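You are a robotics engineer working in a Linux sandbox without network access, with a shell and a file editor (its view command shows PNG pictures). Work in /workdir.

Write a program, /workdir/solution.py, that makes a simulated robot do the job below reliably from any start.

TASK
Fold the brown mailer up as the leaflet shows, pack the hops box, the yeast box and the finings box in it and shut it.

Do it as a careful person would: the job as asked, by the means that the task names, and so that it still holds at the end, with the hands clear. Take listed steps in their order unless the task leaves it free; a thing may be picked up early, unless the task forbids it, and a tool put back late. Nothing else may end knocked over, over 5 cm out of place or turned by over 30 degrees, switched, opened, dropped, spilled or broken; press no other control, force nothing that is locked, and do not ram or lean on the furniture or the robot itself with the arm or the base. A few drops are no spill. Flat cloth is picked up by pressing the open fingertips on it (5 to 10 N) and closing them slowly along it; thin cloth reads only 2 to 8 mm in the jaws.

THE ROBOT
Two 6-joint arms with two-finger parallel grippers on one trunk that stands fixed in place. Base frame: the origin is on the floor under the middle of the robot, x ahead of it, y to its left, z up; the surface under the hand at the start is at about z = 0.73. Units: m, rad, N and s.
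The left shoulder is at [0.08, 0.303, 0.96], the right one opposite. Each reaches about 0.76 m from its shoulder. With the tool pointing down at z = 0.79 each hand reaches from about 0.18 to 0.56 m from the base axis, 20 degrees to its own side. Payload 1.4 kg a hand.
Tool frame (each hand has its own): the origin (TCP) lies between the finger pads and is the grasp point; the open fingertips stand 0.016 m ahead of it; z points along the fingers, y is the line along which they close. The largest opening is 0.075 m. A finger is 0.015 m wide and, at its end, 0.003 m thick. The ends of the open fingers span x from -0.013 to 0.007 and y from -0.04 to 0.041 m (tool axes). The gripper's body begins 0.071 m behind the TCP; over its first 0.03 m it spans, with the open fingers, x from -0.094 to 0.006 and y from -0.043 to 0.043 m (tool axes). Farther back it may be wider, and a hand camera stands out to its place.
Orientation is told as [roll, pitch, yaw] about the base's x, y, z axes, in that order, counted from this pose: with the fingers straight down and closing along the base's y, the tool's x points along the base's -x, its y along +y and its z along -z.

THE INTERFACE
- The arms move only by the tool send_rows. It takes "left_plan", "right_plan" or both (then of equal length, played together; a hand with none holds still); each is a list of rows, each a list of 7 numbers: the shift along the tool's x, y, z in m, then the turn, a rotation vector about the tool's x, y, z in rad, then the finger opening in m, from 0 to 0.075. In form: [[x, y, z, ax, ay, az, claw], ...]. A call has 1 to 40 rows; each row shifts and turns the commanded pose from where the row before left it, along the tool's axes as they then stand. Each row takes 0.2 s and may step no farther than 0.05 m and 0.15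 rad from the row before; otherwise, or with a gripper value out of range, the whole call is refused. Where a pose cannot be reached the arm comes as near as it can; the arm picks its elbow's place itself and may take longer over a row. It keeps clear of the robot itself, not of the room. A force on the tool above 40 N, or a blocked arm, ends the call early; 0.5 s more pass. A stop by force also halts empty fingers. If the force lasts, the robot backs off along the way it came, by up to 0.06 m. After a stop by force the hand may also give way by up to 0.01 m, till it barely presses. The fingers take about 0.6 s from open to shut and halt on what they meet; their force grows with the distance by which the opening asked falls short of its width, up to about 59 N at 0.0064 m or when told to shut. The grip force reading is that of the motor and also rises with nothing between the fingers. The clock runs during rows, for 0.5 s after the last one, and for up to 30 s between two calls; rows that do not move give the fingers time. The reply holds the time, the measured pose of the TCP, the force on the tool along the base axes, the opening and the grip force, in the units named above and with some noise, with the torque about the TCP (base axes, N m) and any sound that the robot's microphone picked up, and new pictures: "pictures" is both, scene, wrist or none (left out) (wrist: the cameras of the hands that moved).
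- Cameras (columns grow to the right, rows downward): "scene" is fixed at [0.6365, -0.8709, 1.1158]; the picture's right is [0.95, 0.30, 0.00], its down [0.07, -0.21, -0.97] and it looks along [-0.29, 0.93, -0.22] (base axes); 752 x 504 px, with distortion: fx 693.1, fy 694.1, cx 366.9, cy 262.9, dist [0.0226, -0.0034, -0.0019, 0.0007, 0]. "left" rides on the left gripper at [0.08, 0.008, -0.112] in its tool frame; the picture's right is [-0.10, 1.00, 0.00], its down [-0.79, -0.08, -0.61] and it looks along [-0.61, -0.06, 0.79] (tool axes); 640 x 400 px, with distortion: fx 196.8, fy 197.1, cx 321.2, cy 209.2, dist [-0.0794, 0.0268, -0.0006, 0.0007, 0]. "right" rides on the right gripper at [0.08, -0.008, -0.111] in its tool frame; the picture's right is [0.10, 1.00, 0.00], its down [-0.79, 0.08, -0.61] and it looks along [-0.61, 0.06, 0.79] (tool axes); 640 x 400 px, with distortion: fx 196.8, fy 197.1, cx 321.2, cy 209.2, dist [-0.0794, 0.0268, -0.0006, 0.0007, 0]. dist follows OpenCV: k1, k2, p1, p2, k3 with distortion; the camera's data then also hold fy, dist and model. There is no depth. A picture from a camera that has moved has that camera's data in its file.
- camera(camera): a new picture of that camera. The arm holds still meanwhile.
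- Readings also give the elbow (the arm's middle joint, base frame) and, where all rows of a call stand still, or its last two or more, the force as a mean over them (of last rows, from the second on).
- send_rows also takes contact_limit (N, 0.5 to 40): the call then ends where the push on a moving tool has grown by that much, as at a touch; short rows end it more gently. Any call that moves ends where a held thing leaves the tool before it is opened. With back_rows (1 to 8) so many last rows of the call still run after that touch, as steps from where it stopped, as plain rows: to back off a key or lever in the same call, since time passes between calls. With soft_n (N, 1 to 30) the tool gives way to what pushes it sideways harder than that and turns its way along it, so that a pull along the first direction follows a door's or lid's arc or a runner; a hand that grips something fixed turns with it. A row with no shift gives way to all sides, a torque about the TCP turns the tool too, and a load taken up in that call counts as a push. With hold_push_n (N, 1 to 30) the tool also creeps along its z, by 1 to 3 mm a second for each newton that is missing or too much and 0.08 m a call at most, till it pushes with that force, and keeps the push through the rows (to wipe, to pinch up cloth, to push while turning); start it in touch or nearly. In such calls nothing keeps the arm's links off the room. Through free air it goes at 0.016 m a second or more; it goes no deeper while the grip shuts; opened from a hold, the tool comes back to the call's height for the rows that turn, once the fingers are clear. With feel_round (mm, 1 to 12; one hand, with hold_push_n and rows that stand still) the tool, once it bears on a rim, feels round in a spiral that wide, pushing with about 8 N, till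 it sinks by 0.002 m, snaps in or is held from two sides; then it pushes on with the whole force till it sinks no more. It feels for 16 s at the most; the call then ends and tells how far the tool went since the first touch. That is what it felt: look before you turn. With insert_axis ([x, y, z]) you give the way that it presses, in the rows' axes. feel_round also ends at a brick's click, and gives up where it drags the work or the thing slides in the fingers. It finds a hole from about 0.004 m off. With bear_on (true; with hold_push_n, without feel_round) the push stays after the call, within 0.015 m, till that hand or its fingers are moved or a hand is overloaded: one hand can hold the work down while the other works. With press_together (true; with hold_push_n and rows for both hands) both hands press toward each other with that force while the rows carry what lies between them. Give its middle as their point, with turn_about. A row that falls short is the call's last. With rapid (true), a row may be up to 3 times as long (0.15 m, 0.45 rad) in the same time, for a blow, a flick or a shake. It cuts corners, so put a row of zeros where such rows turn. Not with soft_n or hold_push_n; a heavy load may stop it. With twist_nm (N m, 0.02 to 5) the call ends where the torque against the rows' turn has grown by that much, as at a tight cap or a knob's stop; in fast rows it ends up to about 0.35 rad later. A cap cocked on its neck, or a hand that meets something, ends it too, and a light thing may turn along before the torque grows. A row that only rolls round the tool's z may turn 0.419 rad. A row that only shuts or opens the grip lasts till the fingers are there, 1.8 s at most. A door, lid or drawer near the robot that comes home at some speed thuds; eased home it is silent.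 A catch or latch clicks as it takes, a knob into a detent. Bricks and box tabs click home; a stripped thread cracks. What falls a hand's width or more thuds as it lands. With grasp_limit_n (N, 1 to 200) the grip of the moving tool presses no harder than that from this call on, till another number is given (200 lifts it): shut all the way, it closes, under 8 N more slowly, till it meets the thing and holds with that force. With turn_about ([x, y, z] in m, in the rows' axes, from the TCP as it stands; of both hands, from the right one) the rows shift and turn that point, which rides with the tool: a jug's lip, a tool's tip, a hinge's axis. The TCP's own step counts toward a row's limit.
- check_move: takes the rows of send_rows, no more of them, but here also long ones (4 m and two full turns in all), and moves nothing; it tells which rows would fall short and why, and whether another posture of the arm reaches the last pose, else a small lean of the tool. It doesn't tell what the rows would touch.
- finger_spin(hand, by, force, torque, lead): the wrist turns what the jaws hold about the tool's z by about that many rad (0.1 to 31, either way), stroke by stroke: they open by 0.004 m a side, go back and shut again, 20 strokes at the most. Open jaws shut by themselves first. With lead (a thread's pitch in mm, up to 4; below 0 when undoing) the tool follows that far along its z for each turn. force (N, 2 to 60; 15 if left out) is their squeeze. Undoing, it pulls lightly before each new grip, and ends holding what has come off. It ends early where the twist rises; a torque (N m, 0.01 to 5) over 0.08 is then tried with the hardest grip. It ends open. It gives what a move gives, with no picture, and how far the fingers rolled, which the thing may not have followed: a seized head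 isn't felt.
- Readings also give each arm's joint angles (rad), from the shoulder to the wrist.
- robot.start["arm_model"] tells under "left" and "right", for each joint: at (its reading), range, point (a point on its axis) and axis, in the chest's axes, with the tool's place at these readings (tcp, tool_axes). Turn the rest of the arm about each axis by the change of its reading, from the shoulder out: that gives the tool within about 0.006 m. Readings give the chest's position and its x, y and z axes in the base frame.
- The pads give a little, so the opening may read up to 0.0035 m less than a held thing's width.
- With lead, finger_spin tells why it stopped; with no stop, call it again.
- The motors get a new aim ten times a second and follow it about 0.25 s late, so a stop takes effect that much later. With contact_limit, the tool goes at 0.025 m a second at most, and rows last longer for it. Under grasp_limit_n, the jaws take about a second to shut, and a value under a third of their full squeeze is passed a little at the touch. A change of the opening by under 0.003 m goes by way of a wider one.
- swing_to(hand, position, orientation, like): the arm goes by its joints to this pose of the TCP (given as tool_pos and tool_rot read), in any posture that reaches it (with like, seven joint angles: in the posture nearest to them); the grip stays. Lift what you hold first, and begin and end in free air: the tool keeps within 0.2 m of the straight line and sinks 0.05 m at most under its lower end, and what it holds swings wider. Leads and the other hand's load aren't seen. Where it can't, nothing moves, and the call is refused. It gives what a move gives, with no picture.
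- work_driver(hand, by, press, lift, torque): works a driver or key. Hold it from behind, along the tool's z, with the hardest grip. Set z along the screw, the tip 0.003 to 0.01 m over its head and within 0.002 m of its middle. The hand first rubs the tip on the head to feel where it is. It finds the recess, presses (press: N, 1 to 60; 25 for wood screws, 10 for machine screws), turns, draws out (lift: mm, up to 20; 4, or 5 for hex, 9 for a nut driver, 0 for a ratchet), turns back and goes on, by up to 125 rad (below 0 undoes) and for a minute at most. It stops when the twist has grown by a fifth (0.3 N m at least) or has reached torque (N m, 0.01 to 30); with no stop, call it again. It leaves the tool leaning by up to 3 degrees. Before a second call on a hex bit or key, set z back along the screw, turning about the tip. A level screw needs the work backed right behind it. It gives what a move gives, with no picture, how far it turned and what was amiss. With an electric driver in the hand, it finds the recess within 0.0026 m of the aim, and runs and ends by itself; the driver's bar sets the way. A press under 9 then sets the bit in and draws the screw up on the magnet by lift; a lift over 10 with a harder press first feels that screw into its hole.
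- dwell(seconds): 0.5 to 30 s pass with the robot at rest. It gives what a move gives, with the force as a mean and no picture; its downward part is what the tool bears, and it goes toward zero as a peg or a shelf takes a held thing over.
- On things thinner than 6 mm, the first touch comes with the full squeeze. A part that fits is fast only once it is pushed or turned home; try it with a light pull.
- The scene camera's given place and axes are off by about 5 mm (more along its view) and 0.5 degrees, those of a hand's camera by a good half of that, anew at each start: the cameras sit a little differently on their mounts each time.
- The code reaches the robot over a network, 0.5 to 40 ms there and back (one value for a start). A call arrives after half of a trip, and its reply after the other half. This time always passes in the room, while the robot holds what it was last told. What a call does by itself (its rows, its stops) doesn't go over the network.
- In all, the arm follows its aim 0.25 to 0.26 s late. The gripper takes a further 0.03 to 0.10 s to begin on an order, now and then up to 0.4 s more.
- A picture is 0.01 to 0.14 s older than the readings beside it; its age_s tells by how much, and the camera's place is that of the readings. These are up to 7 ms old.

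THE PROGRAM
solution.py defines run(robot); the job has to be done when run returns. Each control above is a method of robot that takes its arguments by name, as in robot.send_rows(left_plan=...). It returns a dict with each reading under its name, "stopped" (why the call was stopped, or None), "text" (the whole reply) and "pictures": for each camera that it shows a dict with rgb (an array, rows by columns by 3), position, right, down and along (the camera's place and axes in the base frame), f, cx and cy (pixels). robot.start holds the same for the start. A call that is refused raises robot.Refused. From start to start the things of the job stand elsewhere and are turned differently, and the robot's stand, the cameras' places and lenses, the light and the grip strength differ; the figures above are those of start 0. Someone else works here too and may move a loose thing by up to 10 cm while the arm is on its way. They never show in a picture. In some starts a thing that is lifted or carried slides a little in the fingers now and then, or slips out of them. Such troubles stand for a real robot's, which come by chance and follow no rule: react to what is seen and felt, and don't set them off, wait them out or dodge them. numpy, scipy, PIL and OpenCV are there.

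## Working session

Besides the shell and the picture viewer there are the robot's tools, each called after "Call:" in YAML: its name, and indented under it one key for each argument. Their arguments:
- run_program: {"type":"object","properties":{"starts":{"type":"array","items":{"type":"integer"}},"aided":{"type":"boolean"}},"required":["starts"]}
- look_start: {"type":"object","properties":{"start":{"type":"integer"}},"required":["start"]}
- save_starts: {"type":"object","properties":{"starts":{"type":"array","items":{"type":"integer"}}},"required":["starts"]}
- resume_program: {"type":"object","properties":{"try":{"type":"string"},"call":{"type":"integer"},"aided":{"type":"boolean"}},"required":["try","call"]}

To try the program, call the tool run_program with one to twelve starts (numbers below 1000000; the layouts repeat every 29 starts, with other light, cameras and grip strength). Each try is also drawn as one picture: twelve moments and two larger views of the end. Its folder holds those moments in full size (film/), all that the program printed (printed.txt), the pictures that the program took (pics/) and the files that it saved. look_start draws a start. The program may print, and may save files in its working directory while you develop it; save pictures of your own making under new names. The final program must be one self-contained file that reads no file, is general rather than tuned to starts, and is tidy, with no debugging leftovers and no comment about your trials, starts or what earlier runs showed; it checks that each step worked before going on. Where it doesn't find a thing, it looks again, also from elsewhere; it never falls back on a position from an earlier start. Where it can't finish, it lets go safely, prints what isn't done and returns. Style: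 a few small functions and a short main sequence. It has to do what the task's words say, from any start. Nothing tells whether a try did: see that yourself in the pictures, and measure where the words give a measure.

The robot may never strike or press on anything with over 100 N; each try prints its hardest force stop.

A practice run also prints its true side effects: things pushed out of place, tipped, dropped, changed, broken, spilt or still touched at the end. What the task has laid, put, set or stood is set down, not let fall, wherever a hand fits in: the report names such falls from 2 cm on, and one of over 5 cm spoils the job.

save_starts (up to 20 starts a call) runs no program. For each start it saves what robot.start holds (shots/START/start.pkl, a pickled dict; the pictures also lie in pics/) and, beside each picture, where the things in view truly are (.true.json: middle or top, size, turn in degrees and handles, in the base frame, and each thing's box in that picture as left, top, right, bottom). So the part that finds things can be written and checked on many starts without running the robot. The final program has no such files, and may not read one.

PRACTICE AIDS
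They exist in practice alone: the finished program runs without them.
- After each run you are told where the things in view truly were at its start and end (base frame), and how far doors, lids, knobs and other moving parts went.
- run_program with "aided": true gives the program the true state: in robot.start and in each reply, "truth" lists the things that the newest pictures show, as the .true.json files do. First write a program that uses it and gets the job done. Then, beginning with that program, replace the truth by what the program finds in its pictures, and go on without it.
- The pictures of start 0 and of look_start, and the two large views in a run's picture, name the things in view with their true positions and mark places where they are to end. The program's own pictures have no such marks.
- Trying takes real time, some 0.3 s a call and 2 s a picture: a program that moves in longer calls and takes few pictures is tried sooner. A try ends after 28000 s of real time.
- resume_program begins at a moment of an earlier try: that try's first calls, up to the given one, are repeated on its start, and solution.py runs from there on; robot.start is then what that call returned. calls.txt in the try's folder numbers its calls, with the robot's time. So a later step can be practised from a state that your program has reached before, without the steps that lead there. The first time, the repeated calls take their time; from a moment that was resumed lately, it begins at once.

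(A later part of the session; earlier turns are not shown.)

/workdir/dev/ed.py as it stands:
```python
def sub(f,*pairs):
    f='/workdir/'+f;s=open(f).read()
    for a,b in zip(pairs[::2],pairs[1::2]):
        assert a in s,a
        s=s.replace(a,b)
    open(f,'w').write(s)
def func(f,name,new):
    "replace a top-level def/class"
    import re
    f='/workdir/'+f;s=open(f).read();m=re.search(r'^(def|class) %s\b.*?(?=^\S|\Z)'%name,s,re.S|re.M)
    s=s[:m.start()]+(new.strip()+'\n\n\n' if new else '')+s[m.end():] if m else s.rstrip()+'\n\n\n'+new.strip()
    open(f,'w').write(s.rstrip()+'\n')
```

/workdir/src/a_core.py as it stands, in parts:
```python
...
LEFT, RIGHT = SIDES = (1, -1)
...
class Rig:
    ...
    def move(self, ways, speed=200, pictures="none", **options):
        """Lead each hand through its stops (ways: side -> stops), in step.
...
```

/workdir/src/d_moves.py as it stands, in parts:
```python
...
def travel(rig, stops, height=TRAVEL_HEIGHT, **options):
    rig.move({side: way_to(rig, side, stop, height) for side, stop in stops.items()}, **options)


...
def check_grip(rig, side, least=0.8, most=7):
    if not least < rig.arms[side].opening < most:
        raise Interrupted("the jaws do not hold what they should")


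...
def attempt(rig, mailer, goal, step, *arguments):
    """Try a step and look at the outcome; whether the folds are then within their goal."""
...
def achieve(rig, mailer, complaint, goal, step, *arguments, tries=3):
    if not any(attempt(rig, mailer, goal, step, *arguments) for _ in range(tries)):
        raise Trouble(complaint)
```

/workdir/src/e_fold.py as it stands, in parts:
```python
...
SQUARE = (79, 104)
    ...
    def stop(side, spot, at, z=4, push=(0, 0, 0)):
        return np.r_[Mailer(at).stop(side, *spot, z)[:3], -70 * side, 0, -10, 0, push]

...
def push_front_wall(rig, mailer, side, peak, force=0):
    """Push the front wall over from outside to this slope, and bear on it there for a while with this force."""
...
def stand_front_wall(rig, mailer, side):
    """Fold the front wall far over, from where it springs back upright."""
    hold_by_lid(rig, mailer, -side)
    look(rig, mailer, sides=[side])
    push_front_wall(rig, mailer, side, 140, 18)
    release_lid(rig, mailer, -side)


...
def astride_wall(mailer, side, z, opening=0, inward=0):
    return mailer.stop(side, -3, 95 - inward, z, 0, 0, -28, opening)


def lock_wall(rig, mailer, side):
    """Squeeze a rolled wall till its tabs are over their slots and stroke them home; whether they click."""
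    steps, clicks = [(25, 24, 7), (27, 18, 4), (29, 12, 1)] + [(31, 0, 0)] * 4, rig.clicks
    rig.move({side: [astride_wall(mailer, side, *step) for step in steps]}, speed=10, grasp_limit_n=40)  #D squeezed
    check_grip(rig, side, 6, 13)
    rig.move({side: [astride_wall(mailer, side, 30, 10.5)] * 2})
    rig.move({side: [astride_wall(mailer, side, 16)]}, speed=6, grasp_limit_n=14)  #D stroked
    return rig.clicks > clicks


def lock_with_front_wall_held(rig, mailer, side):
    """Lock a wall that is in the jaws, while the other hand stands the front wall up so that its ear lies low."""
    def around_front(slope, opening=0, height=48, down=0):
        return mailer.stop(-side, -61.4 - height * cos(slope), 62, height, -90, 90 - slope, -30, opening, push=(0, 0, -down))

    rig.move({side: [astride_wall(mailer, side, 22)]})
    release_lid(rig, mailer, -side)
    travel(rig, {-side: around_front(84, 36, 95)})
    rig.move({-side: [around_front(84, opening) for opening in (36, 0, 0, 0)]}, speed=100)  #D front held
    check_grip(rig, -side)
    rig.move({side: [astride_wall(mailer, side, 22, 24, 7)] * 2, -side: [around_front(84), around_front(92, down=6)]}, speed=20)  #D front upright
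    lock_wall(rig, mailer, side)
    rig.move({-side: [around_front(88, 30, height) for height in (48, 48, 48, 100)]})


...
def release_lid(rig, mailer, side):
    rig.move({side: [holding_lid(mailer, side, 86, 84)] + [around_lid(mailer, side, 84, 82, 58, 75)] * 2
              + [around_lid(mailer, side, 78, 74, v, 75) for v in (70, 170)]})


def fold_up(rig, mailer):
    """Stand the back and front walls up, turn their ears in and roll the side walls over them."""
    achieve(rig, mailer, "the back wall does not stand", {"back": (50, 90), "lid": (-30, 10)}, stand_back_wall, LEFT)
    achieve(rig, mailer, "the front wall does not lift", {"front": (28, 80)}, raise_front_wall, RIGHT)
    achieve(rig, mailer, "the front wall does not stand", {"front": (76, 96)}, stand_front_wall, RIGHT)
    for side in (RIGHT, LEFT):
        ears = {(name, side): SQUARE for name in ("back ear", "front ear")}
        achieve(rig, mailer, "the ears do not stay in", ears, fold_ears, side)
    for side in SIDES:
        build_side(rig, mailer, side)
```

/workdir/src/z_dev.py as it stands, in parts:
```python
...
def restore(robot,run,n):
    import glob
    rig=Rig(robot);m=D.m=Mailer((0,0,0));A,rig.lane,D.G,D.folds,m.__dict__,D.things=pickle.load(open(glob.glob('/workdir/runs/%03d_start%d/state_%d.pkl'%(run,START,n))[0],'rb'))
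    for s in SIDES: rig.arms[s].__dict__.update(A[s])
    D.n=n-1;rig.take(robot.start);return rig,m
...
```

```bash
cd /workdir && sed -n 1,110p src/b_card.py; W=170 ./nt 069_start3 | tail -30; ls runs | tail -12
```

```text
# ---------------------------------------------------------------- the mailer

def both_halves(half):
    return half + [(u, -v) for u, v in half[::-1]]


def cut_panels():
    """Each panel of the blank: its parent, a point of its crease, the way it extends, its outline."""
    panels = {
        "base": (None, (0, 0), (1, 0), both_halves([(61.4, 98.3), (-61.4, 98.3)])),
        "front": ("base", (-61.4, 0), (-1, 0), both_halves([(-61.4, 95), (-130.3, 95)])),
        "back": ("base", (61.4, 0), (1, 0), both_halves([(61.4, 95), (130.4, 95)])),
        "lid": ("back", (130.4, 0), (1, 0), both_halves([(130.4, 87), (250.1, 87)])),
        "tuck": ("lid", (250.1, 0), (1, 0), both_halves([(250.1, 83), (292, 82), (302, 79), (309, 72), (312, 62)]))}
    ear = [(64.5, 95), (64.5, 150), (68, 153.5), (113, 153.5), (126.5, 131), (129.5, 95)]
    inner = [(58, 174.3), (55.5, 242), (44, 242), (43, 245.5), (22, 245.5), (21, 242)]
    wing = [(134, 87), (137, 106), (146, 120), (162, 135), (182, 148), (222, 148), (243, 87)]
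    for side in SIDES:
        for name, parent, crease, outline in (
                ("front ear", "front", 95, [(-u, v) for u, v in ear]),
                ("back ear", "back", 95, ear),
                ("outer", "base", 98.3, [(62, 98.3), (62, 167.3), (-62, 167.3), (-62, 98.3)]),
                ("top", ("outer", side), 167.3, [(58, 167.3), (58, 174.3), (-58, 174.3), (-58, 167.3)]),
                ("inner", ("top", side), 174.3, inner + [(-u, v) for u, v in inner[::-1]]),
                ("wing", "lid", 87, wing)):
            panels[name, side] = parent, (0, crease * side), (0, side), [(u, v * side) for u, v in outline]
    return panels


def rim_of(outline, spacing=5):
    """Points along an outline and the outward direction at each."""
    corners = np.array(outline, float)
    sense = np.sign(cv2.contourArea(corners.astype(np.float32), oriented=True))
    points, normals = [], []
    for a, b in zip(corners, np.roll(corners, -1, 0)):
        length = np.linalg.norm(b - a)
        count = int(length / spacing) if length > 7.5 else 0
        for k in range(count):
            points.append((*(a + (b - a) * (k + 0.5) / count), 1.5))
            normals.append(np.array([b[1] - a[1], a[0] - b[0], 0]) * sense / length)
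    return np.array(points), np.array(normals)


PANELS = cut_panels()
RIMS = {name: rim_of(panel[3]) for name, panel in PANELS.items()}
HULLS = {name: rim_of(cv2.convexHull(np.float32(panel[3]))[:, 0], 7.5) for name, panel in PANELS.items()}
HULLS = {name: np.unique(np.c_[n, (p * n).sum(1)].round(4), axis=0) for name, (p, n) in HULLS.items()}


class Mailer:
    """Where the mailer lies (x, y, yaw) and how far each crease is folded."""

    def __init__(self, place, folds=None):
        self.place = np.array(place, float)
        self.folds = dict(folds or dict.fromkeys(PANELS, 0.0))

    def frames(self):
        """For each panel, the frame that takes it from the flat blank to where it is."""
        frames = {None: on_table(*self.place)}
        for name, (parent, crease, way, _) in PANELS.items():
            axes = turned(np.radians(self.folds[name]) * np.array([way[1], -way[0], 0]))
            pivot = np.array([*crease, 1.5])
            frames[name] = frames[parent] @ frame(pivot - axes @ pivot, axes)
        del frames[None]
        return frames

    def rims(self):
        """Points on the panels' rims, with the outward direction and the face's normal at each."""
        parts = [(carry(matrix, RIMS[name][0]), RIMS[name][1] @ matrix[:3, :3].T,
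                  np.tile(matrix[:3, 2], (len(RIMS[name][0]), 1))) for name, matrix in self.frames().items()]
        return [np.concatenate(column) for column in zip(*parts)]

    def hit(self, eye, points):
        """How far beyond each point the ray from the eye first meets card."""
        nearest = np.full(len(points), np.inf)
        for name, matrix in self.frames().items():
            start, rays = carry(np.linalg.inv(matrix), eye), (points - eye) @ matrix[:3, :3]
            reach = (1.5 - start[2]) / (rays[:, 2] + 1e-9)
            spots = start + rays * reach[:, None]
            met = (reach > 0) & (spots @ HULLS[name][:, :3].T < HULLS[name][:, 3] + 0.5).all(1)
            nearest[met] = np.minimum(nearest, reach)[met]
        return (nearest - 1) * np.linalg.norm(points - eye, axis=1)

    def stop(self, side, u, v, z, yaw=0, lean=0, pitch=0, opening=0, finger=0, push=(0, 0, 0)):
        """A stop for a hand, given for the left side in the mailer's axes and mirrored for the right.

        With finger +1 or -1 the place is that of the pad on the hand's +y or -y side."""
        middle = np.array([u, v, z]) - hand_axes(yaw, lean, pitch)[:, 1] * finger * opening / 2
        place = carry(on_table(*self.place), middle * (1, side, 1))
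        force = on_table(*self.place)[:3, :3] @ np.multiply(push, (1, side, 1))
        return np.r_[place, self.place[2] + yaw * side, lean * side, pitch, opening, force]

    def stop_on(self, side, folds, point, angles, opening=0, finger=0, push=(0, 0, 0)):
        """A stop that is given on the flat blank and goes along with the last of these folded panels."""
        folds = {name if name in PANELS else (name, LEFT): angle for name, angle in folds.items()}
        panel = Mailer((0, 0, 0), dict.fromkeys(PANELS, 0) | folds).frames()[list(folds)[-1]]
        axes = panel[:3, :3] @ hand_axes(*angles) @ FINGERS_DOWN
        return self.stop(side, *carry(panel, point), *Rotation.from_matrix(axes).as_euler("ZXY", degrees=True),
                         opening, finger, push)


# ---------------------------------------------------------------- seeing the card

class Edges:
    """The edges in a picture that may have card behind them, sorted by the way they face."""

    def __init__(self, picture):
        shade = picture.logs[..., 1:].mean(2)
142 # the left forearm leant on something, up to 15 N / stopped in row 11 (right hand): the force on the tool passed its limit at 48 N ; the commanded pose is now the m
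063_start17
064_start17
065_start17
066_start12
067_start0
067_start1
067_start17
067_start2
067_start3
067_start4
068_start3
069_start3
```

```bash
cd /workdir && ls runs/069_start3 runs/069_start3/film runs/069_start3/pics; cat runs/069_start3/notes.txt; cat runs/069_start3/printed.txt | tail -5; W=200 ./nt 067_start3 | sed -n '/^12[0-9]/,/^14[5-9]/p'; cat dev/pics.py; cat dev/ed.py
```

```text
runs/069_start3:
calls.txt
film
film.png
log.pkl
notes.txt
pics
printed.txt
solution.py

runs/069_start3/film:
00_469s.png
01_469s.png
02_469s.png
03_472s.png
04_472s.png
05_472s.png
06_472s.png
07_472s.png
08_472s.png
09_479s.png
10_479s.png
11_479s.png

runs/069_start3/pics:
179_scene.json
179_scene.png
142   # the left forearm leant on something, up to 15 N / stopped in row 11 (right hand): the force on the tool passed its limit at 48 N (the readings are from after the stop); the commanded pose is now the m
    _move(self,ways,**kw)
    ~~~~~^^^^^^^^^^^^^^^^
  File "solution.py", line 315, in move
    raise Interrupted("the arm was stopped")
<run_path>.Interrupted: the arm was stopped
122 lid held m [ 7 6 -1] FR=78 BA=91 LI=-9
123 look t425 0.75 [372 6 0] err [0 0 1] BA 89 LI -7 FR 77
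129 look t442 0.72 [372 8 0] err [-1 0 1] BA 91 LI -8 FR 77 lo 29
132 stood l e[ 1 -2 -2] w0 F3 g39 m [ 1 0 -1] FR=81 BA=92 LI=-10 lo=28
133 upright m [ 1 0 -1] FR=81 BA=92 LI=-10 lo=28
135 raised l e[-3 -1 -1] w65 F5 g0 m [ 0 -1 0] FR=82 BA=92 LI=-10 lt=56 li=31
136 rolled l e[2 0 1] w29 F6 g1 m [ 0 -1 0] FR=82 BA=91 LI=-9 lt=67
137 squeezed l e[-4 1 -3] w8 F2 g38 m [-6 -1 0] tilt 1 FR=83 BA=91 LI=-9 lt=65 li=115
139 stroked l e[-2 2 5] w9 F27 g20 m [-5 -1 -1] FR=83 BA=91 LI=-10 lt=64 li=116
140 released l e[ 5 -5 -1] w30 F2 g0 m [-8 -1 -1] FR=81 BA=89 LI=-9 lo=58 lt=37 li=69
142 look t479 0.73 [364 11 0] err [-1 1 0] BA 74 LI -5 FR 81 lo 50 lt 0(-36) li 103(+35)
145 lid held m [3 4 0] tilt 1 BA=92 LI=-7 lt=36 li=67
"""python pics.py RUN "[calls]" cam cols [crop x0,y0,x1,y1] [scale]"""
import sys,glob,pickle,cv2,numpy as np
from common import save,tile
r=sorted(glob.glob('/workdir/runs/%s*'%sys.argv[1]))[-1];L=pickle.load(open(r+'/log.pkl','rb'));calls=eval(sys.argv[2]);ims=[]
for e in L:
    for p in e['pictures']:
        if (calls is None or e['n'] in calls) and p['name'] in sys.argv[3]:
            im=p['rgb'].copy()
            if len(sys.argv)>5 and p['name']=='scene': x0,y0,x1,y1=eval(sys.argv[5]);im=im[y0:y1,x0:x1]
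            sc=float(sys.argv[6]) if len(sys.argv)>6 else 1
            im=cv2.resize(im,None,fx=sc,fy=sc,interpolation=cv2.INTER_AREA if sc<1 else cv2.INTER_CUBIC)
            if ims: im=cv2.resize(im,ims[0].shape[1::-1])
            cv2.putText(im,'%d %s'%(e['n'],p['name'][0]),(4,16),0,.6,(255,255,0),2);ims.append(im)
save('a.png',tile(ims,int(sys.argv[4])))
def sub(f,*pairs):
    f='/workdir/'+f;s=open(f).read()
    for a,b in zip(pairs[::2],pairs[1::2]):
        assert a in s,a
        s=s.replace(a,b)
    open(f,'w').write(s)
def func(f,name,new):
    "replace a top-level def/class"
    import re
    f='/workdir/'+f;s=open(f).read();m=re.search(r'^(def|class) %s\b.*?(?=^\S|\Z)'%name,s,re.S|re.M)
    s=s[:m.start()]+(new.strip()+'\n\n\n' if new else '')+s[m.end():] if m else s.rstrip()+'\n\n\n'+new.strip()
    open(f,'w').write(s.rstrip()+'\n')
```

View /workdir/runs/069_start3/film.png

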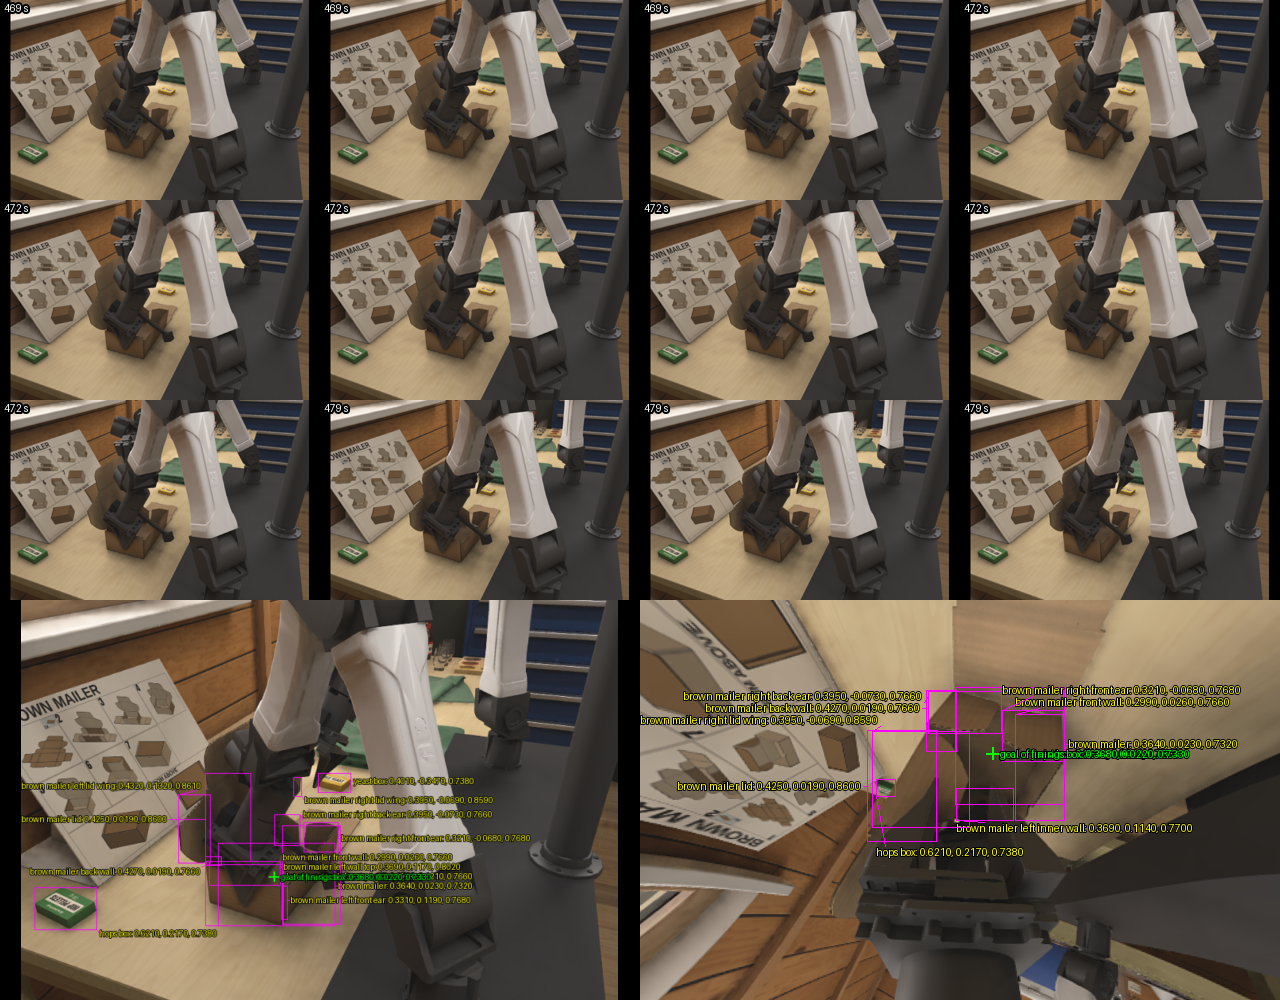

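```bash
cd /workdir/dev && python - <<'E'
from ed import *
sub('src/e_fold.py','''    travel(rig, {-side: around_front(84, 36, 95)})
''','''    rig.move({-side: [mailer.stop(-side, -70, 175, 150, -90, 6, -30, 36), around_front(84, 36, 95)]})
''','''    lock_wall(rig, mailer, side)
    rig.move({-side: [around_front(88, 30, height) for height in (48, 48, 48, 100)]})
''','''    lock_wall(rig, mailer, side)
    release_wall(rig, mailer, side)
    rig.move({-side: [around_front(88, 30, height) for height in (48, 48, 48, 100)]})
''','''    lock_wall(rig, mailer, side)
    release_lid(rig, mailer, -side)


def build_side''','''    if lock_wall(rig, mailer, side):
        release_wall(rig, mailer, side)
        release_lid(rig, mailer, -side)
    else:
        lock_with_front_wall_held(rig, mailer, side)


def build_side''','''def lock_with_front_wall_held''','''def release_wall(rig, mailer, side):
    rig.move({side: [astride_wall(mailer, side, z, 30) for z in (20, 20, 20, 90)]}, grasp_limit_n=200)  #D released


def lock_with_front_wall_held''')
E
cd .. && ./mk x27
```

```text
(no output)
```

Call:
resume_program:
  try: "067_start3"
  call: 139
  aided: true

```text
start 3: the program ran to its end; ended at 492 s after 10 calls; force stops 0; side effects: none; picture: runs/070_start3/film.png
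truly, at the start (base frame, m): brown mailer middle [0.289, -0.109, 0.731], turned -91.0 degrees; hops box middle [0.313, 0.207, 0.738], turned 43.0 degrees; brown mailer inside top [0.293, -0.109, 0.733], turned -91.0 degrees; yeast box middle [0.392, -0.338, 0.738], turned 120.0 degrees; finings box middle [0.542, -0.362, 0.738], turned -2.0 degrees; brown mailer left outer wall middle [0.292, 0.024, 0.731], turned to 0.0 degrees (shut 90.0, open 0.0); brown mailer right outer wall middle [0.286, -0.242, 0.731], turned to 0.0 degrees (shut 90.0, open 0.0); brown mailer left wall top middle [0.293, 0.062, 0.731], turned to 0.0 degrees (shut 90.0, open 0.0); brown mailer right wall top middle [0.285, -0.28, 0.731], turned to 0.0 degrees (shut 90.0, open 0.0); brown mailer left inner wall middle [0.294, 0.099, 0.731], turned to 0.0 degrees (shut 90.0, open 0.0); brown mailer right inner wall middle [0.284, -0.317, 0.731], turned to 0.0 degrees (shut 90.0, open 0.0); brown mailer left front ear middle [0.198, 0.016, 0.731], turned to -0.0 degrees (shut 90.0, open 0.0); brown mailer right back ear middle [0.381, -0.234, 0.731], turned to 0.0 degrees (shut 90.0, open 0.0); brown mailer left back ear middle [0.387, 0.011, 0.731], turned to 0.0 degrees (shut 90.0, open 0.0); brown mailer right front ear middle [0.191, -0.229, 0.731], turned to -0.0 degrees (shut 90.0, open 0.0); brown mailer front wall middle [0.193, -0.107, 0.731], turned to 0.0 degrees (shut 90.0, open 0.0)
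truly, at the end (base frame, m): brown mailer middle [0.373, 0.012, 0.731], turned -89.0 degrees; hops box middle [0.621, 0.217, 0.738], turned -8.0 degrees; brown mailer inside top [0.377, 0.012, 0.733], turned -89.0 degrees; yeast box middle [0.401, -0.347, 0.738], turned 171.0 degrees; finings box middle [0.542, -0.362, 0.738], turned -2.0 degrees; brown mailer left inner wall middle [0.371, 0.121, 0.804], turned to 71.5 degrees (shut 90.0, open 0.0); brown mailer left wall top middle [0.37, 0.153, 0.789], turned to 36.1 degrees (shut 90.0, open 0.0); brown mailer left front ear middle [0.332, 0.106, 0.768], turned to 89.6 degrees (shut 90.0, open 0.0); brown mailer left outer wall middle [0.371, 0.131, 0.759], turned to 51.7 degrees (shut 90.0, open 0.0); brown mailer left back ear middle [0.416, 0.109, 0.771], turned to 86.7 degrees (shut 90.0, open 0.0); brown mailer right front ear middle [0.336, -0.082, 0.768], turned to 93.6 degrees (shut 90.0, open 0.0); brown mailer front wall middle [0.306, 0.01, 0.765], turned to 81.3 degrees (shut 90.0, open 0.0); brown mailer left lid wing middle [0.483, 0.127, 0.85], turned to -2.3 degrees (shut 90.0, open 0.0); brown mailer right back ear middle [0.42, -0.082, 0.771], turned to 91.3 degrees (shut 90.0, open 0.0); brown mailer back wall middle [0.445, 0.013, 0.765], turned to 72.8 degrees (shut 90.0, open 0.0); brown mailer right outer wall middle [0.376, -0.121, 0.732], turned to 0.0 degrees (shut 90.0, open 0.0)
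truly, parts that move: brown mailer left outer wall turns from 90 (shut) to 0 (open) degrees: 0 at the start, 0 to 90.4 on the way, 51.7 at the end; brown mailer right outer wall turns from 90 (shut) to 0 (open) degrees: 0 at the start, 0 to 0.9 on the way, 0 at the end; brown mailer left wall top turns from 90 (shut) to 0 (open) degrees: 0 at the start, 0 to 64.3 on the way, 36.1 at the end; brown mailer right wall top turns from 90 (shut) to 0 (open) degrees: 0 at the start, 0 to 0.1 on the way, 0.1 at the end; brown mailer left inner wall turns from 90 (shut) to 0 (open) degrees: 0 at the start, 0 to 120.3 on the way, 71.5 at the end; brown mailer right inner wall turns from 90 (shut) to 0 (open) degrees: 0 at the start, 0 to 0 on the way, 0 at the end; brown mailer left front ear turns from 90 (shut) to 0 (open) degrees: -0 at the start, -0 to 90 on the way, 89.6 at the end; brown mailer right back ear turns from 90 (shut) to 0 (open) degrees: 0 at the start, 0 to 91.4 on the way, 91.3 at the end
```

```bash
cd /workdir && cat runs/070_start3/notes.txt | cut -c1-230
```

```text
143   front held r e[-6 -5  8] w2 F19 g51 m [-4 -1  0] FR=85 BA=90 LI=-12 lt=64 li=116
144   front upright l e[ 1  1 -1] w24 F6 g1 r e[-7 -4  8] w2 F16 g51 m [-4 -1  0] FR=91 BA=83 lt=58 li=108
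145   squeezed l e[-2  2 -3] w8 F10 g37 r e[-7 -3  9] w2 F14 g51 m [-4  2  0] tilt 1 FR=91 BA=82 lt=60 li=120
147   stroked l e[-4  5  4] w8 F33 g36 r e[-6 -2  8] w2 F12 g51 m [-4  2  0] FR=91 BA=82 lt=61 li=119
148   released l e[ 5 -7  1] w29 F3 g0 r e[-6 -2  9] w2 F13 g51 m [-3  2  0] tilt 1 FR=92 BA=76 lt=40 li=80
```

```bash
cd /workdir/dev && python - <<'E'
import pickle,glob,numpy as np
for r in sorted(glob.glob('/workdir/runs/06[0-7]_start*')):
    try: L=pickle.load(open(r+'/log.pkl','rb'))
    except Exception as e: continue
    s=['%d:%.1f/%.1f%s'%(e['n'],e['m'][1]['front'],e['folds']['front'],'' if 'front' in e['seen'] else '?') for e in L if 'm' in e and e['folds']['front']>70]
    print(r[-11:],' '.join(s[:9]))
E
cd ..; for s in 1 3 17 2; do W=150 ./nt 067_start$s | grep -E "bear|stood" | head -8; echo; done
```

```text
060_start14 144:86.6/86.2 154:86.1/86.0?
/061_start0 
061_start12 61:55.8/94.9? 65:51.4/94.9? 77:84.4/86.5? 89:83.1/84.7? 101:83.3/83.4? 105:82.1/83.0 111:81.6/83.0? 124:87.1/86.9? 128:87.5/86.9
061_start17 
/061_start4 63:54.2/96.5? 67:54.6/96.5? 79:82.2/83.3? 91:80.5/82.1? 103:78.4/81.0? 107:78.5/80.2 113:79.7/80.2? 126:84.1/83.9? 130:86.0/83.9
062_start17 
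063_start17 
064_start17 
065_start17 
066_start12 216:88.5/86.8? 221:88.9/86.8 226:89.5/86.8
/067_start0 
/067_start1 83:103.2/94.2? 88:98.4/94.2? 96:56.1/94.9? 100:55.1/94.9? 111:81.6/83.0? 124:79.3/80.5? 132:80.1/80.4? 144:77.2/77.1? 148:77.1/77.9?
067_start17 68:56.4/96.2? 72:54.9/96.2? 84:83.0/84.8? 96:81.6/83.3? 108:80.0/80.2? 112:81.1/81.5 118:80.6/81.5? 131:85.5/85.3? 135:86.2/85.3
/067_start2 77:52.6/94.0? 81:52.0/94.0? 92:82.8/83.8? 106:77.6/78.7? 114:76.5/77.5? 126:75.5/75.7? 130:75.4/76.0 136:75.5/76.0? 149:83.4/84.0?
/067_start3 71:55.9/95.8? 75:53.7/95.8? 86:79.4/80.8? 98:78.0/80.2? 111:76.8/77.3? 119:75.2/78.0? 123:76.9/77.5 129:77.2/77.5? 142:81.1/81.3?
/067_start4 
103 bear r e[ 0 0 -1] w0 F5 g45 m [ 3 -1 1] FR=135 BA=90 LI=-9
105 bear r e[ 1 -1 -1] w0 F9 g45 m [ 3 -1 1] FR=136 BA=90 LI=-9
107 bear r e[ 1 0 -2] w0 F12 g45 m [ 3 -1 1] FR=139 BA=90 LI=-9 lfe=-5 rfe=-5
109 stood r e[3 3 1] w0 F4 g46 m [2 0 0] FR=83 BA=90 LI=-10
157 stood l e[ 5 -5 7] w0 F3 g44 m [1 5 0] FR=84 BA=91 LI=-10 lo=29
174 stood l e[ 4 -4 8] w0 F4 g44 m [0 4 1] tilt 1 FR=84 BA=89 LI=-7 lo=50 lt=36 li=68
191 stood l e[ 4 -2 7] w0 F4 g44 m [-1 2 0] FR=84 BA=89 LI=-6 lo=50 lt=36 li=71
208 stood l e[ 3 -3 7] w0 F2 g46 m [-1 2 0] FR=84 BA=90 LI=-7 lo=50 lt=36 li=72

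78 bear r e[0 0 0] w0 F5 g31 m [ 1 -2 -1] tilt 1 FR=135 BA=90 LI=-9
80 bear r e[ 0 -1 -2] w0 F7 g31 m [ 1 -2 -1] tilt 1 FR=135 BA=90 LI=-9
82 bear r e[ 0 0 -1] w0 F8 g31 m [ 1 -2 -1] FR=136 BA=90 LI=-10
84 stood r e[2 1 0] w0 F4 g31 m [ 0 -1 -1] FR=81 BA=90 LI=-10
132 stood l e[ 1 -2 -2] w0 F3 g39 m [ 1 0 -1] FR=81 BA=92 LI=-10 lo=28
149 stood l e[ 1 -4 0] w0 F3 g36 m [1 0 0] tilt 1 FR=81 BA=92 LI=-8 lo=50 lt=36 li=67
170 stood l e[ 1 -1 0] w0 F2 g40 m [ 1 -3 0] FR=81 BA=92 LI=-8 lo=16 li=66
183 stood l e[ 1 -2 1] w0 F3 g38 m [-1 -2 0] FR=81 BA=92 LI=-7 lo=12

75 bear r e[ 0 0 -1] w0 F4 g41 m [ 3 -2 0] FR=135 BA=87
77 bear r e[ 2 -1 -2] w0 F10 g41 m [ 3 -2 0] FR=138 BA=87 lfe=-3 rfe=-3
79 bear r e[ 1 0 -2] w0 F17 g41 m [ 3 -2 0] FR=141 BA=87 lfe=-8 rfe=-8
81 stood r e[5 4 0] w0 F4 g40 m [ 2 -1 0] FR=85 BA=87
121 stood l e[-1 -2 3] w0 F3 g40 m [-1 1 0] FR=85 BA=88 LI=-3 lo=27 rbe=97

84 bear r e[ 1 0 -1] w0 F5 g45 m [ 3 -2 0] FR=134 BA=93 LI=-13
86 bear r e[ 2 -1 -2] w0 F11 g45 m [ 3 -2 0] FR=137 BA=93 LI=-13
88 bear r e[ 1 0 -2] w0 F16 g45 m [ 3 -2 0] FR=140 BA=93 LI=-13 lfe=-6 rfe=-6
90 stood r e[3 2 1] w0 F4 g45 m [ 2 -1 0] FR=84 BA=94 LI=-13
139 stood l e[ 2 -2 0] w0 F3 g44 m [ 1 -1 -1] FR=84 BA=92 LI=-11 lo=27
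162 stood r e[ 2 1 -1] w0 F3 g45 m [ 0 -1 0] FR=86 BA=91 LI=-10 lt=80 li=100
```

```bash
cd /workdir/dev && python - <<'E'
from ed import *
func('src/e_fold.py','lock_with_front_wall_held','')
func('src/e_fold.py','release_wall','')
func('src/e_fold.py','lock_wall','''
def lock_wall(rig, mailer, side):
    """Squeeze a rolled wall till its tabs are over their slots, and stroke them home."""
    steps = [(25, 24, 7), (27, 18, 4), (29, 12, 1)] + [(31, 0, 0)] * 4
    rig.move({side: [astride_wall(mailer, side, *step) for step in steps]}, speed=10, grasp_limit_n=40)  #D squeezed
    check_grip(rig, side, 6, 13)
    rig.move({side: [astride_wall(mailer, side, 30, 10.5)] * 2})
    rig.move({side: [astride_wall(mailer, side, 16)]}, speed=6, grasp_limit_n=14)  #D stroked
    rig.move({side: [astride_wall(mailer, side, z, 30) for z in (20, 20, 20, 90)]}, grasp_limit_n=200)  #D released
''')
sub('src/e_fold.py','''    if lock_wall(rig, mailer, side):
        release_wall(rig, mailer, side)
        release_lid(rig, mailer, -side)
    else:
        lock_with_front_wall_held(rig, mailer, side)
''','''    lock_wall(rig, mailer, side)
    release_lid(rig, mailer, -side)
''','push_front_wall(rig, mailer, side, 140, 18)','push_front_wall(rig, mailer, side, 140, 24)')
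E
cat > x28.py <<'E'
def trial(robot):
    rig,m=restore(robot,67,71)
    attempt(rig,m,{"front": (76, 96)}, stand_front_wall, RIGHT)
    for side in (RIGHT, LEFT):
        ears = {(name, side): SQUARE for name in ("back ear", "front ear")}
        achieve(rig, m, "the ears do not stay in", ears, fold_ears, side)
    for side in SIDES:
        build_side(rig, m, side)
E
cd .. && ./mk x28
```

```text
(no output)
```

Call:
resume_program:
  try: "067_start3"
  call: 71
  aided: true

```text
start 3: the program ran to its end; ended at 538 s after 93 calls; force stops 1, the hardest at 40 N; side effects: none; picture: runs/071_start3/film.png
truly, at the start (base frame, m): brown mailer middle [0.289, -0.109, 0.731], turned -91.0 degrees; hops box middle [0.313, 0.207, 0.738], turned 43.0 degrees; brown mailer inside top [0.293, -0.109, 0.733], turned -91.0 degrees; yeast box middle [0.392, -0.338, 0.738], turned 120.0 degrees; finings box middle [0.542, -0.362, 0.738], turned -2.0 degrees; brown mailer left outer wall middle [0.292, 0.024, 0.731], turned to 0.0 degrees (shut 90.0, open 0.0); brown mailer right outer wall middle [0.286, -0.242, 0.731], turned to 0.0 degrees (shut 90.0, open 0.0); brown mailer left wall top middle [0.293, 0.062, 0.731], turned to 0.0 degrees (shut 90.0, open 0.0); brown mailer right wall top middle [0.285, -0.28, 0.731], turned to 0.0 degrees (shut 90.0, open 0.0); brown mailer left inner wall middle [0.294, 0.099, 0.731], turned to 0.0 degrees (shut 90.0, open 0.0); brown mailer right inner wall middle [0.284, -0.317, 0.731], turned to 0.0 degrees (shut 90.0, open 0.0); brown mailer left front ear middle [0.198, 0.016, 0.731], turned to -0.0 degrees (shut 90.0, open 0.0); brown mailer right back ear middle [0.381, -0.234, 0.731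], turned to 0.0 degrees (shut 90.0, open 0.0); brown mailer left back ear middle [0.387, 0.011, 0.731], turned to 0.0 degrees (shut 90.0, open 0.0); brown mailer right front ear middle [0.191, -0.229, 0.731], turned to -0.0 degrees (shut 90.0, open 0.0); brown mailer front wall middle [0.193, -0.107, 0.731], turned to 0.0 degrees (shut 90.0, open 0.0)
truly, at the end (base frame, m): brown mailer middle [0.36, 0.006, 0.731], turned -91.0 degrees; hops box middle [0.621, 0.217, 0.738], turned -8.0 degrees; brown mailer inside top [0.364, 0.006, 0.733], turned -91.0 degrees; yeast box middle [0.401, -0.347, 0.738], turned 171.0 degrees; finings box middle [0.542, -0.362, 0.738], turned -2.0 degrees; brown mailer left wall top middle [0.361, 0.102, 0.801], turned to 80.1 degrees (shut 90.0, open 0.0); brown mailer right lid wing middle [0.432, -0.107, 0.86], turned to 0.8 degrees (shut 90.0, open 0.0); brown mailer right wall top middle [0.359, -0.089, 0.801], turned to 79.6 degrees (shut 90.0, open 0.0); brown mailer left lid wing middle [0.435, 0.119, 0.86], turned to -1.1 degrees (shut 90.0, open 0.0); brown mailer left outer wall middle [0.361, 0.105, 0.766], turned to 89.7 degrees (shut 90.0, open 0.0); brown mailer right outer wall middle [0.359, -0.092, 0.766], turned to 89.7 degrees (shut 90.0, open 0.0); brown mailer left inner wall middle [0.361, 0.098, 0.768], turned to 99.2 degrees (shut 90.0, open 0.0); brown mailer right inner wall middle [0.359, -0.085, 0.768], turned to 99.7 degrees (shut 90.0, open 0.0); brown mailer lid middle [0.434, 0.006, 0.859], turned to -11.2 degrees (shut 90.0, open 0.0); brown mailer tuck flap middle [0.451, 0.006, 0.948], turned to 0.9 degrees (shut 90.0, open 0.0); brown mailer front wall middle [0.298, 0.007, 0.766], turned to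 89.1 degrees (shut 90.0, open 0.0)
truly, parts that move: brown mailer left outer wall turns from 90 (shut) to 0 (open) degrees: 0 at the start, 0 to 90.3 on the way, 89.7 at the end; brown mailer right outer wall turns from 90 (shut) to 0 (open) degrees: 0 at the start, -0.5 to 90.4 on the way, 89.7 at the end; brown mailer left wall top turns from 90 (shut) to 0 (open) degrees: 0 at the start, 0 to 98.4 on the way, 80.1 at the end; brown mailer right wall top turns from 90 (shut) to 0 (open) degrees: 0 at the start, -0.3 to 99.2 on the way, 79.6 at the end; brown mailer left inner wall turns from 90 (shut) to 0 (open) degrees: 0 at the start, -0.1 to 111.8 on the way, 99.2 at the end; brown mailer right inner wall turns from 90 (shut) to 0 (open) degrees: 0 at the start, 0 to 111.4 on the way, 99.7 at the end; brown mailer left front ear turns from 90 (shut) to 0 (open) degrees: -0 at the start, -43.5 to 161.1 on the way, 89.7 at the end; brown mailer right back ear turns from 90 (shut) to 0 (open) degrees: 0 at the start, -2.8 to 156.5 on the way, 89.6 at the end
```

```bash
cd /workdir && W=170 ./nt 071_start3; cat runs/071_start3/printed.txt
```

```text
74 lid held m [ -3 -14 0] tilt 1 BA=88 LI=-7
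75 look t247 0.61 [363 -9 1] err [1 5 1] BA 86 LI -5 FR 53
78 bear r e[ 0 0 -1] w0 F5 g31 m [ 0 -6 -1] tilt 1 FR=135 BA=88 LI=-8
79 bear r e[ 1 -1 -2] w0 F8 g31 m [ 1 -6 -1] FR=136 BA=88 LI=-8
80 bear r e[ 1 0 -3] w0 F13 g31 m [ 1 -6 -1] FR=139 BA=89 LI=-9 lfe=-6 rfe=-6
81 bear r e[ 1 0 -2] w0 F17 g32 m [ 1 -6 -1] FR=142 BA=89 LI=-9 lfe=-11 rfe=-11
82 bear r e[ 2 -1 -2] w0 F20 g31 m [ 1 -6 -1] FR=145 BA=89 LI=-9 lfe=-18 rfe=-18
83 bear r e[ 1 0 -2] w0 F24 g31 m [ 1 -6 -1] FR=148 BA=89 LI=-9 lfe=-24 rfe=-24
85 stood r e[2 3 3] w0 F4 g32 m [-1 -5 -2] FR=90 BA=89 LI=-9 lfe=-22 rfe=-22
87 look t281 0.68 [363 -13 1] err [0 1 0] BA 74 LI -6 FR 89
92 ear l e[-5 3 -1] w66 F14 g0 r e[-1 3 2] w0 F6 g40 m [ 0 -2 0] FR=90 BA=67 LI=-10 lfe=-22 rbe=156
96 # stopped in row 5 (left hand): the force on the tool passed its limit at 40 N 
96 interrupted fold_ears
101 look t324 0.74 [361 -12 1] BA 65 LI -7 FR 82 rbe 91 rfe 4
106 ear l e[-4 2 -1] w66 F16 g0 m [ 0 -2 -1] FR=82 BA=67 lfe=-22 rfe=158
109 look t361 0.74 [360 -13 1] err [-1 1 0] BA 65 LI -7 FR 81 rbe 92 rfe 94
114 ear l e[-1 -2 3] w0 F5 g38 r e[-5 -1 -1] w66 F17 g0 m [ 1 -1 0] FR=82 BA=68 LI=-11 lbe=155
118 ear r e[-5 -1 -1] w66 F15 g0 m [-2 0 2] FR=83 BA=68 lfe=160
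121 look t414 0.79 [359 -12 2] err [1 1 0] BA 66 LI -7 FR 80 lbe 90 lfe 89
124 lid held m [-1 4 -1] FR=82 BA=90 LI=-9
125 look t426 0.78 [364 4 0] err [0 0 1] BA 88 LI -7 FR 82
131 look t443 0.78 [367 8 0] err [0 2 1] BA 91 LI -9 FR 81 lo 29
134 stood l e[ 1 -2 0] w0 F3 g35 m [ 1 -2 -1] FR=89 BA=92 LI=-10 lo=27
135 upright m [ 1 -2 -1] FR=89 BA=92 LI=-10 lo=27
137 raised l e[-2 -2 2] w62 F5 g0 m [ 0 -2 -1] FR=89 BA=92 LI=-10 lt=70 li=14
138 rolled l e[1 0 1] w34 F5 g1 m [ 0 -2 -1] FR=89 BA=91 LI=-9 lt=98 li=58
139 squeezed l e[-6 1 -2] w8 F5 g37 m [-8 -1 -1] tilt 2 FR=89 BA=91 LI=-9 lt=68 li=112
141 # heard: click, click
141 stroked l e[-5 3 5] w9 F32 g23 m [-8 -1 -1] FR=89 BA=90 LI=-10 lt=80 li=100
142 released l e[ 6 -5 1] w30 F2 g0 m [-8 -1 -1] FR=89 BA=90 LI=-10 lt=80 li=99
144 look t481 0.77 [364 6 0] err [0 2 1] BA 88 LI -7 FR 89 lo 92 lt 94(+14) li 89(-10)
147 lid held m [-1 1 0] FR=89 BA=90 LI=-10 lt=80 li=99
148 look t494 0.70 [364 3 0] err [0 1 0] BA 89 LI -9 FR 90
154 look t510 0.71 [362 2 0] err [-1 3 1] BA 89 LI -9 FR 90 ro 28
155 upright m [ 1 -3 -1] BA=90 LI=-9 lt=80 li=99
157 raised r e[-2 -1 0] w62 F4 g0 m [ 1 -3 -1] FR=89 BA=90 LI=-9 rt=73 ri=13
158 rolled r e[ 1 -3 0] w31 F6 g1 m [ 1 -2 -1] FR=89 BA=90 LI=-9 lt=80 rt=99 ri=58
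159 squeezed r e[-6 -2 -4] w9 F7 g37 m [-9 -1 -1] tilt 2 FR=89 BA=90 LI=-8 rt=69 ri=111
161 # heard: click, click
161 stroked r e[-4 -4 3] w10 F18 g12 m [-8 -2 -1] FR=89 BA=90 LI=-11 rt=80 ri=101
162 released r e[2 3 2] w30 F1 g0 m [-7 -2 -1] BA=90 LI=-11 lt=80 rt=80 ri=100
164 look t538 0.78 [357 7 -1] err [0 2 1] BA 86 LI -4(+7) FR 88 ro 95(+5) rt 108(+29) ri 74(-26)
```

```bash
cd /workdir/dev && python - <<'E'
from ed import *
sub('src/e_fold.py','push_front_wall(rig, mailer, side, 140, 24)','push_front_wall(rig, mailer, side, 140, 21)',
'''    achieve(rig, mailer, "the front wall does not stand", {"front": (76, 96)}, stand_front_wall, RIGHT)
''','''    upright = {"front": (83, 97)} | {("front ear", side): (-40, 10) for side in SIDES}
    achieve(rig, mailer, "the front wall does not stand", upright, stand_front_wall, RIGHT)
''')
E
cd .. && ./mk x21
```

```text
(no output)
```

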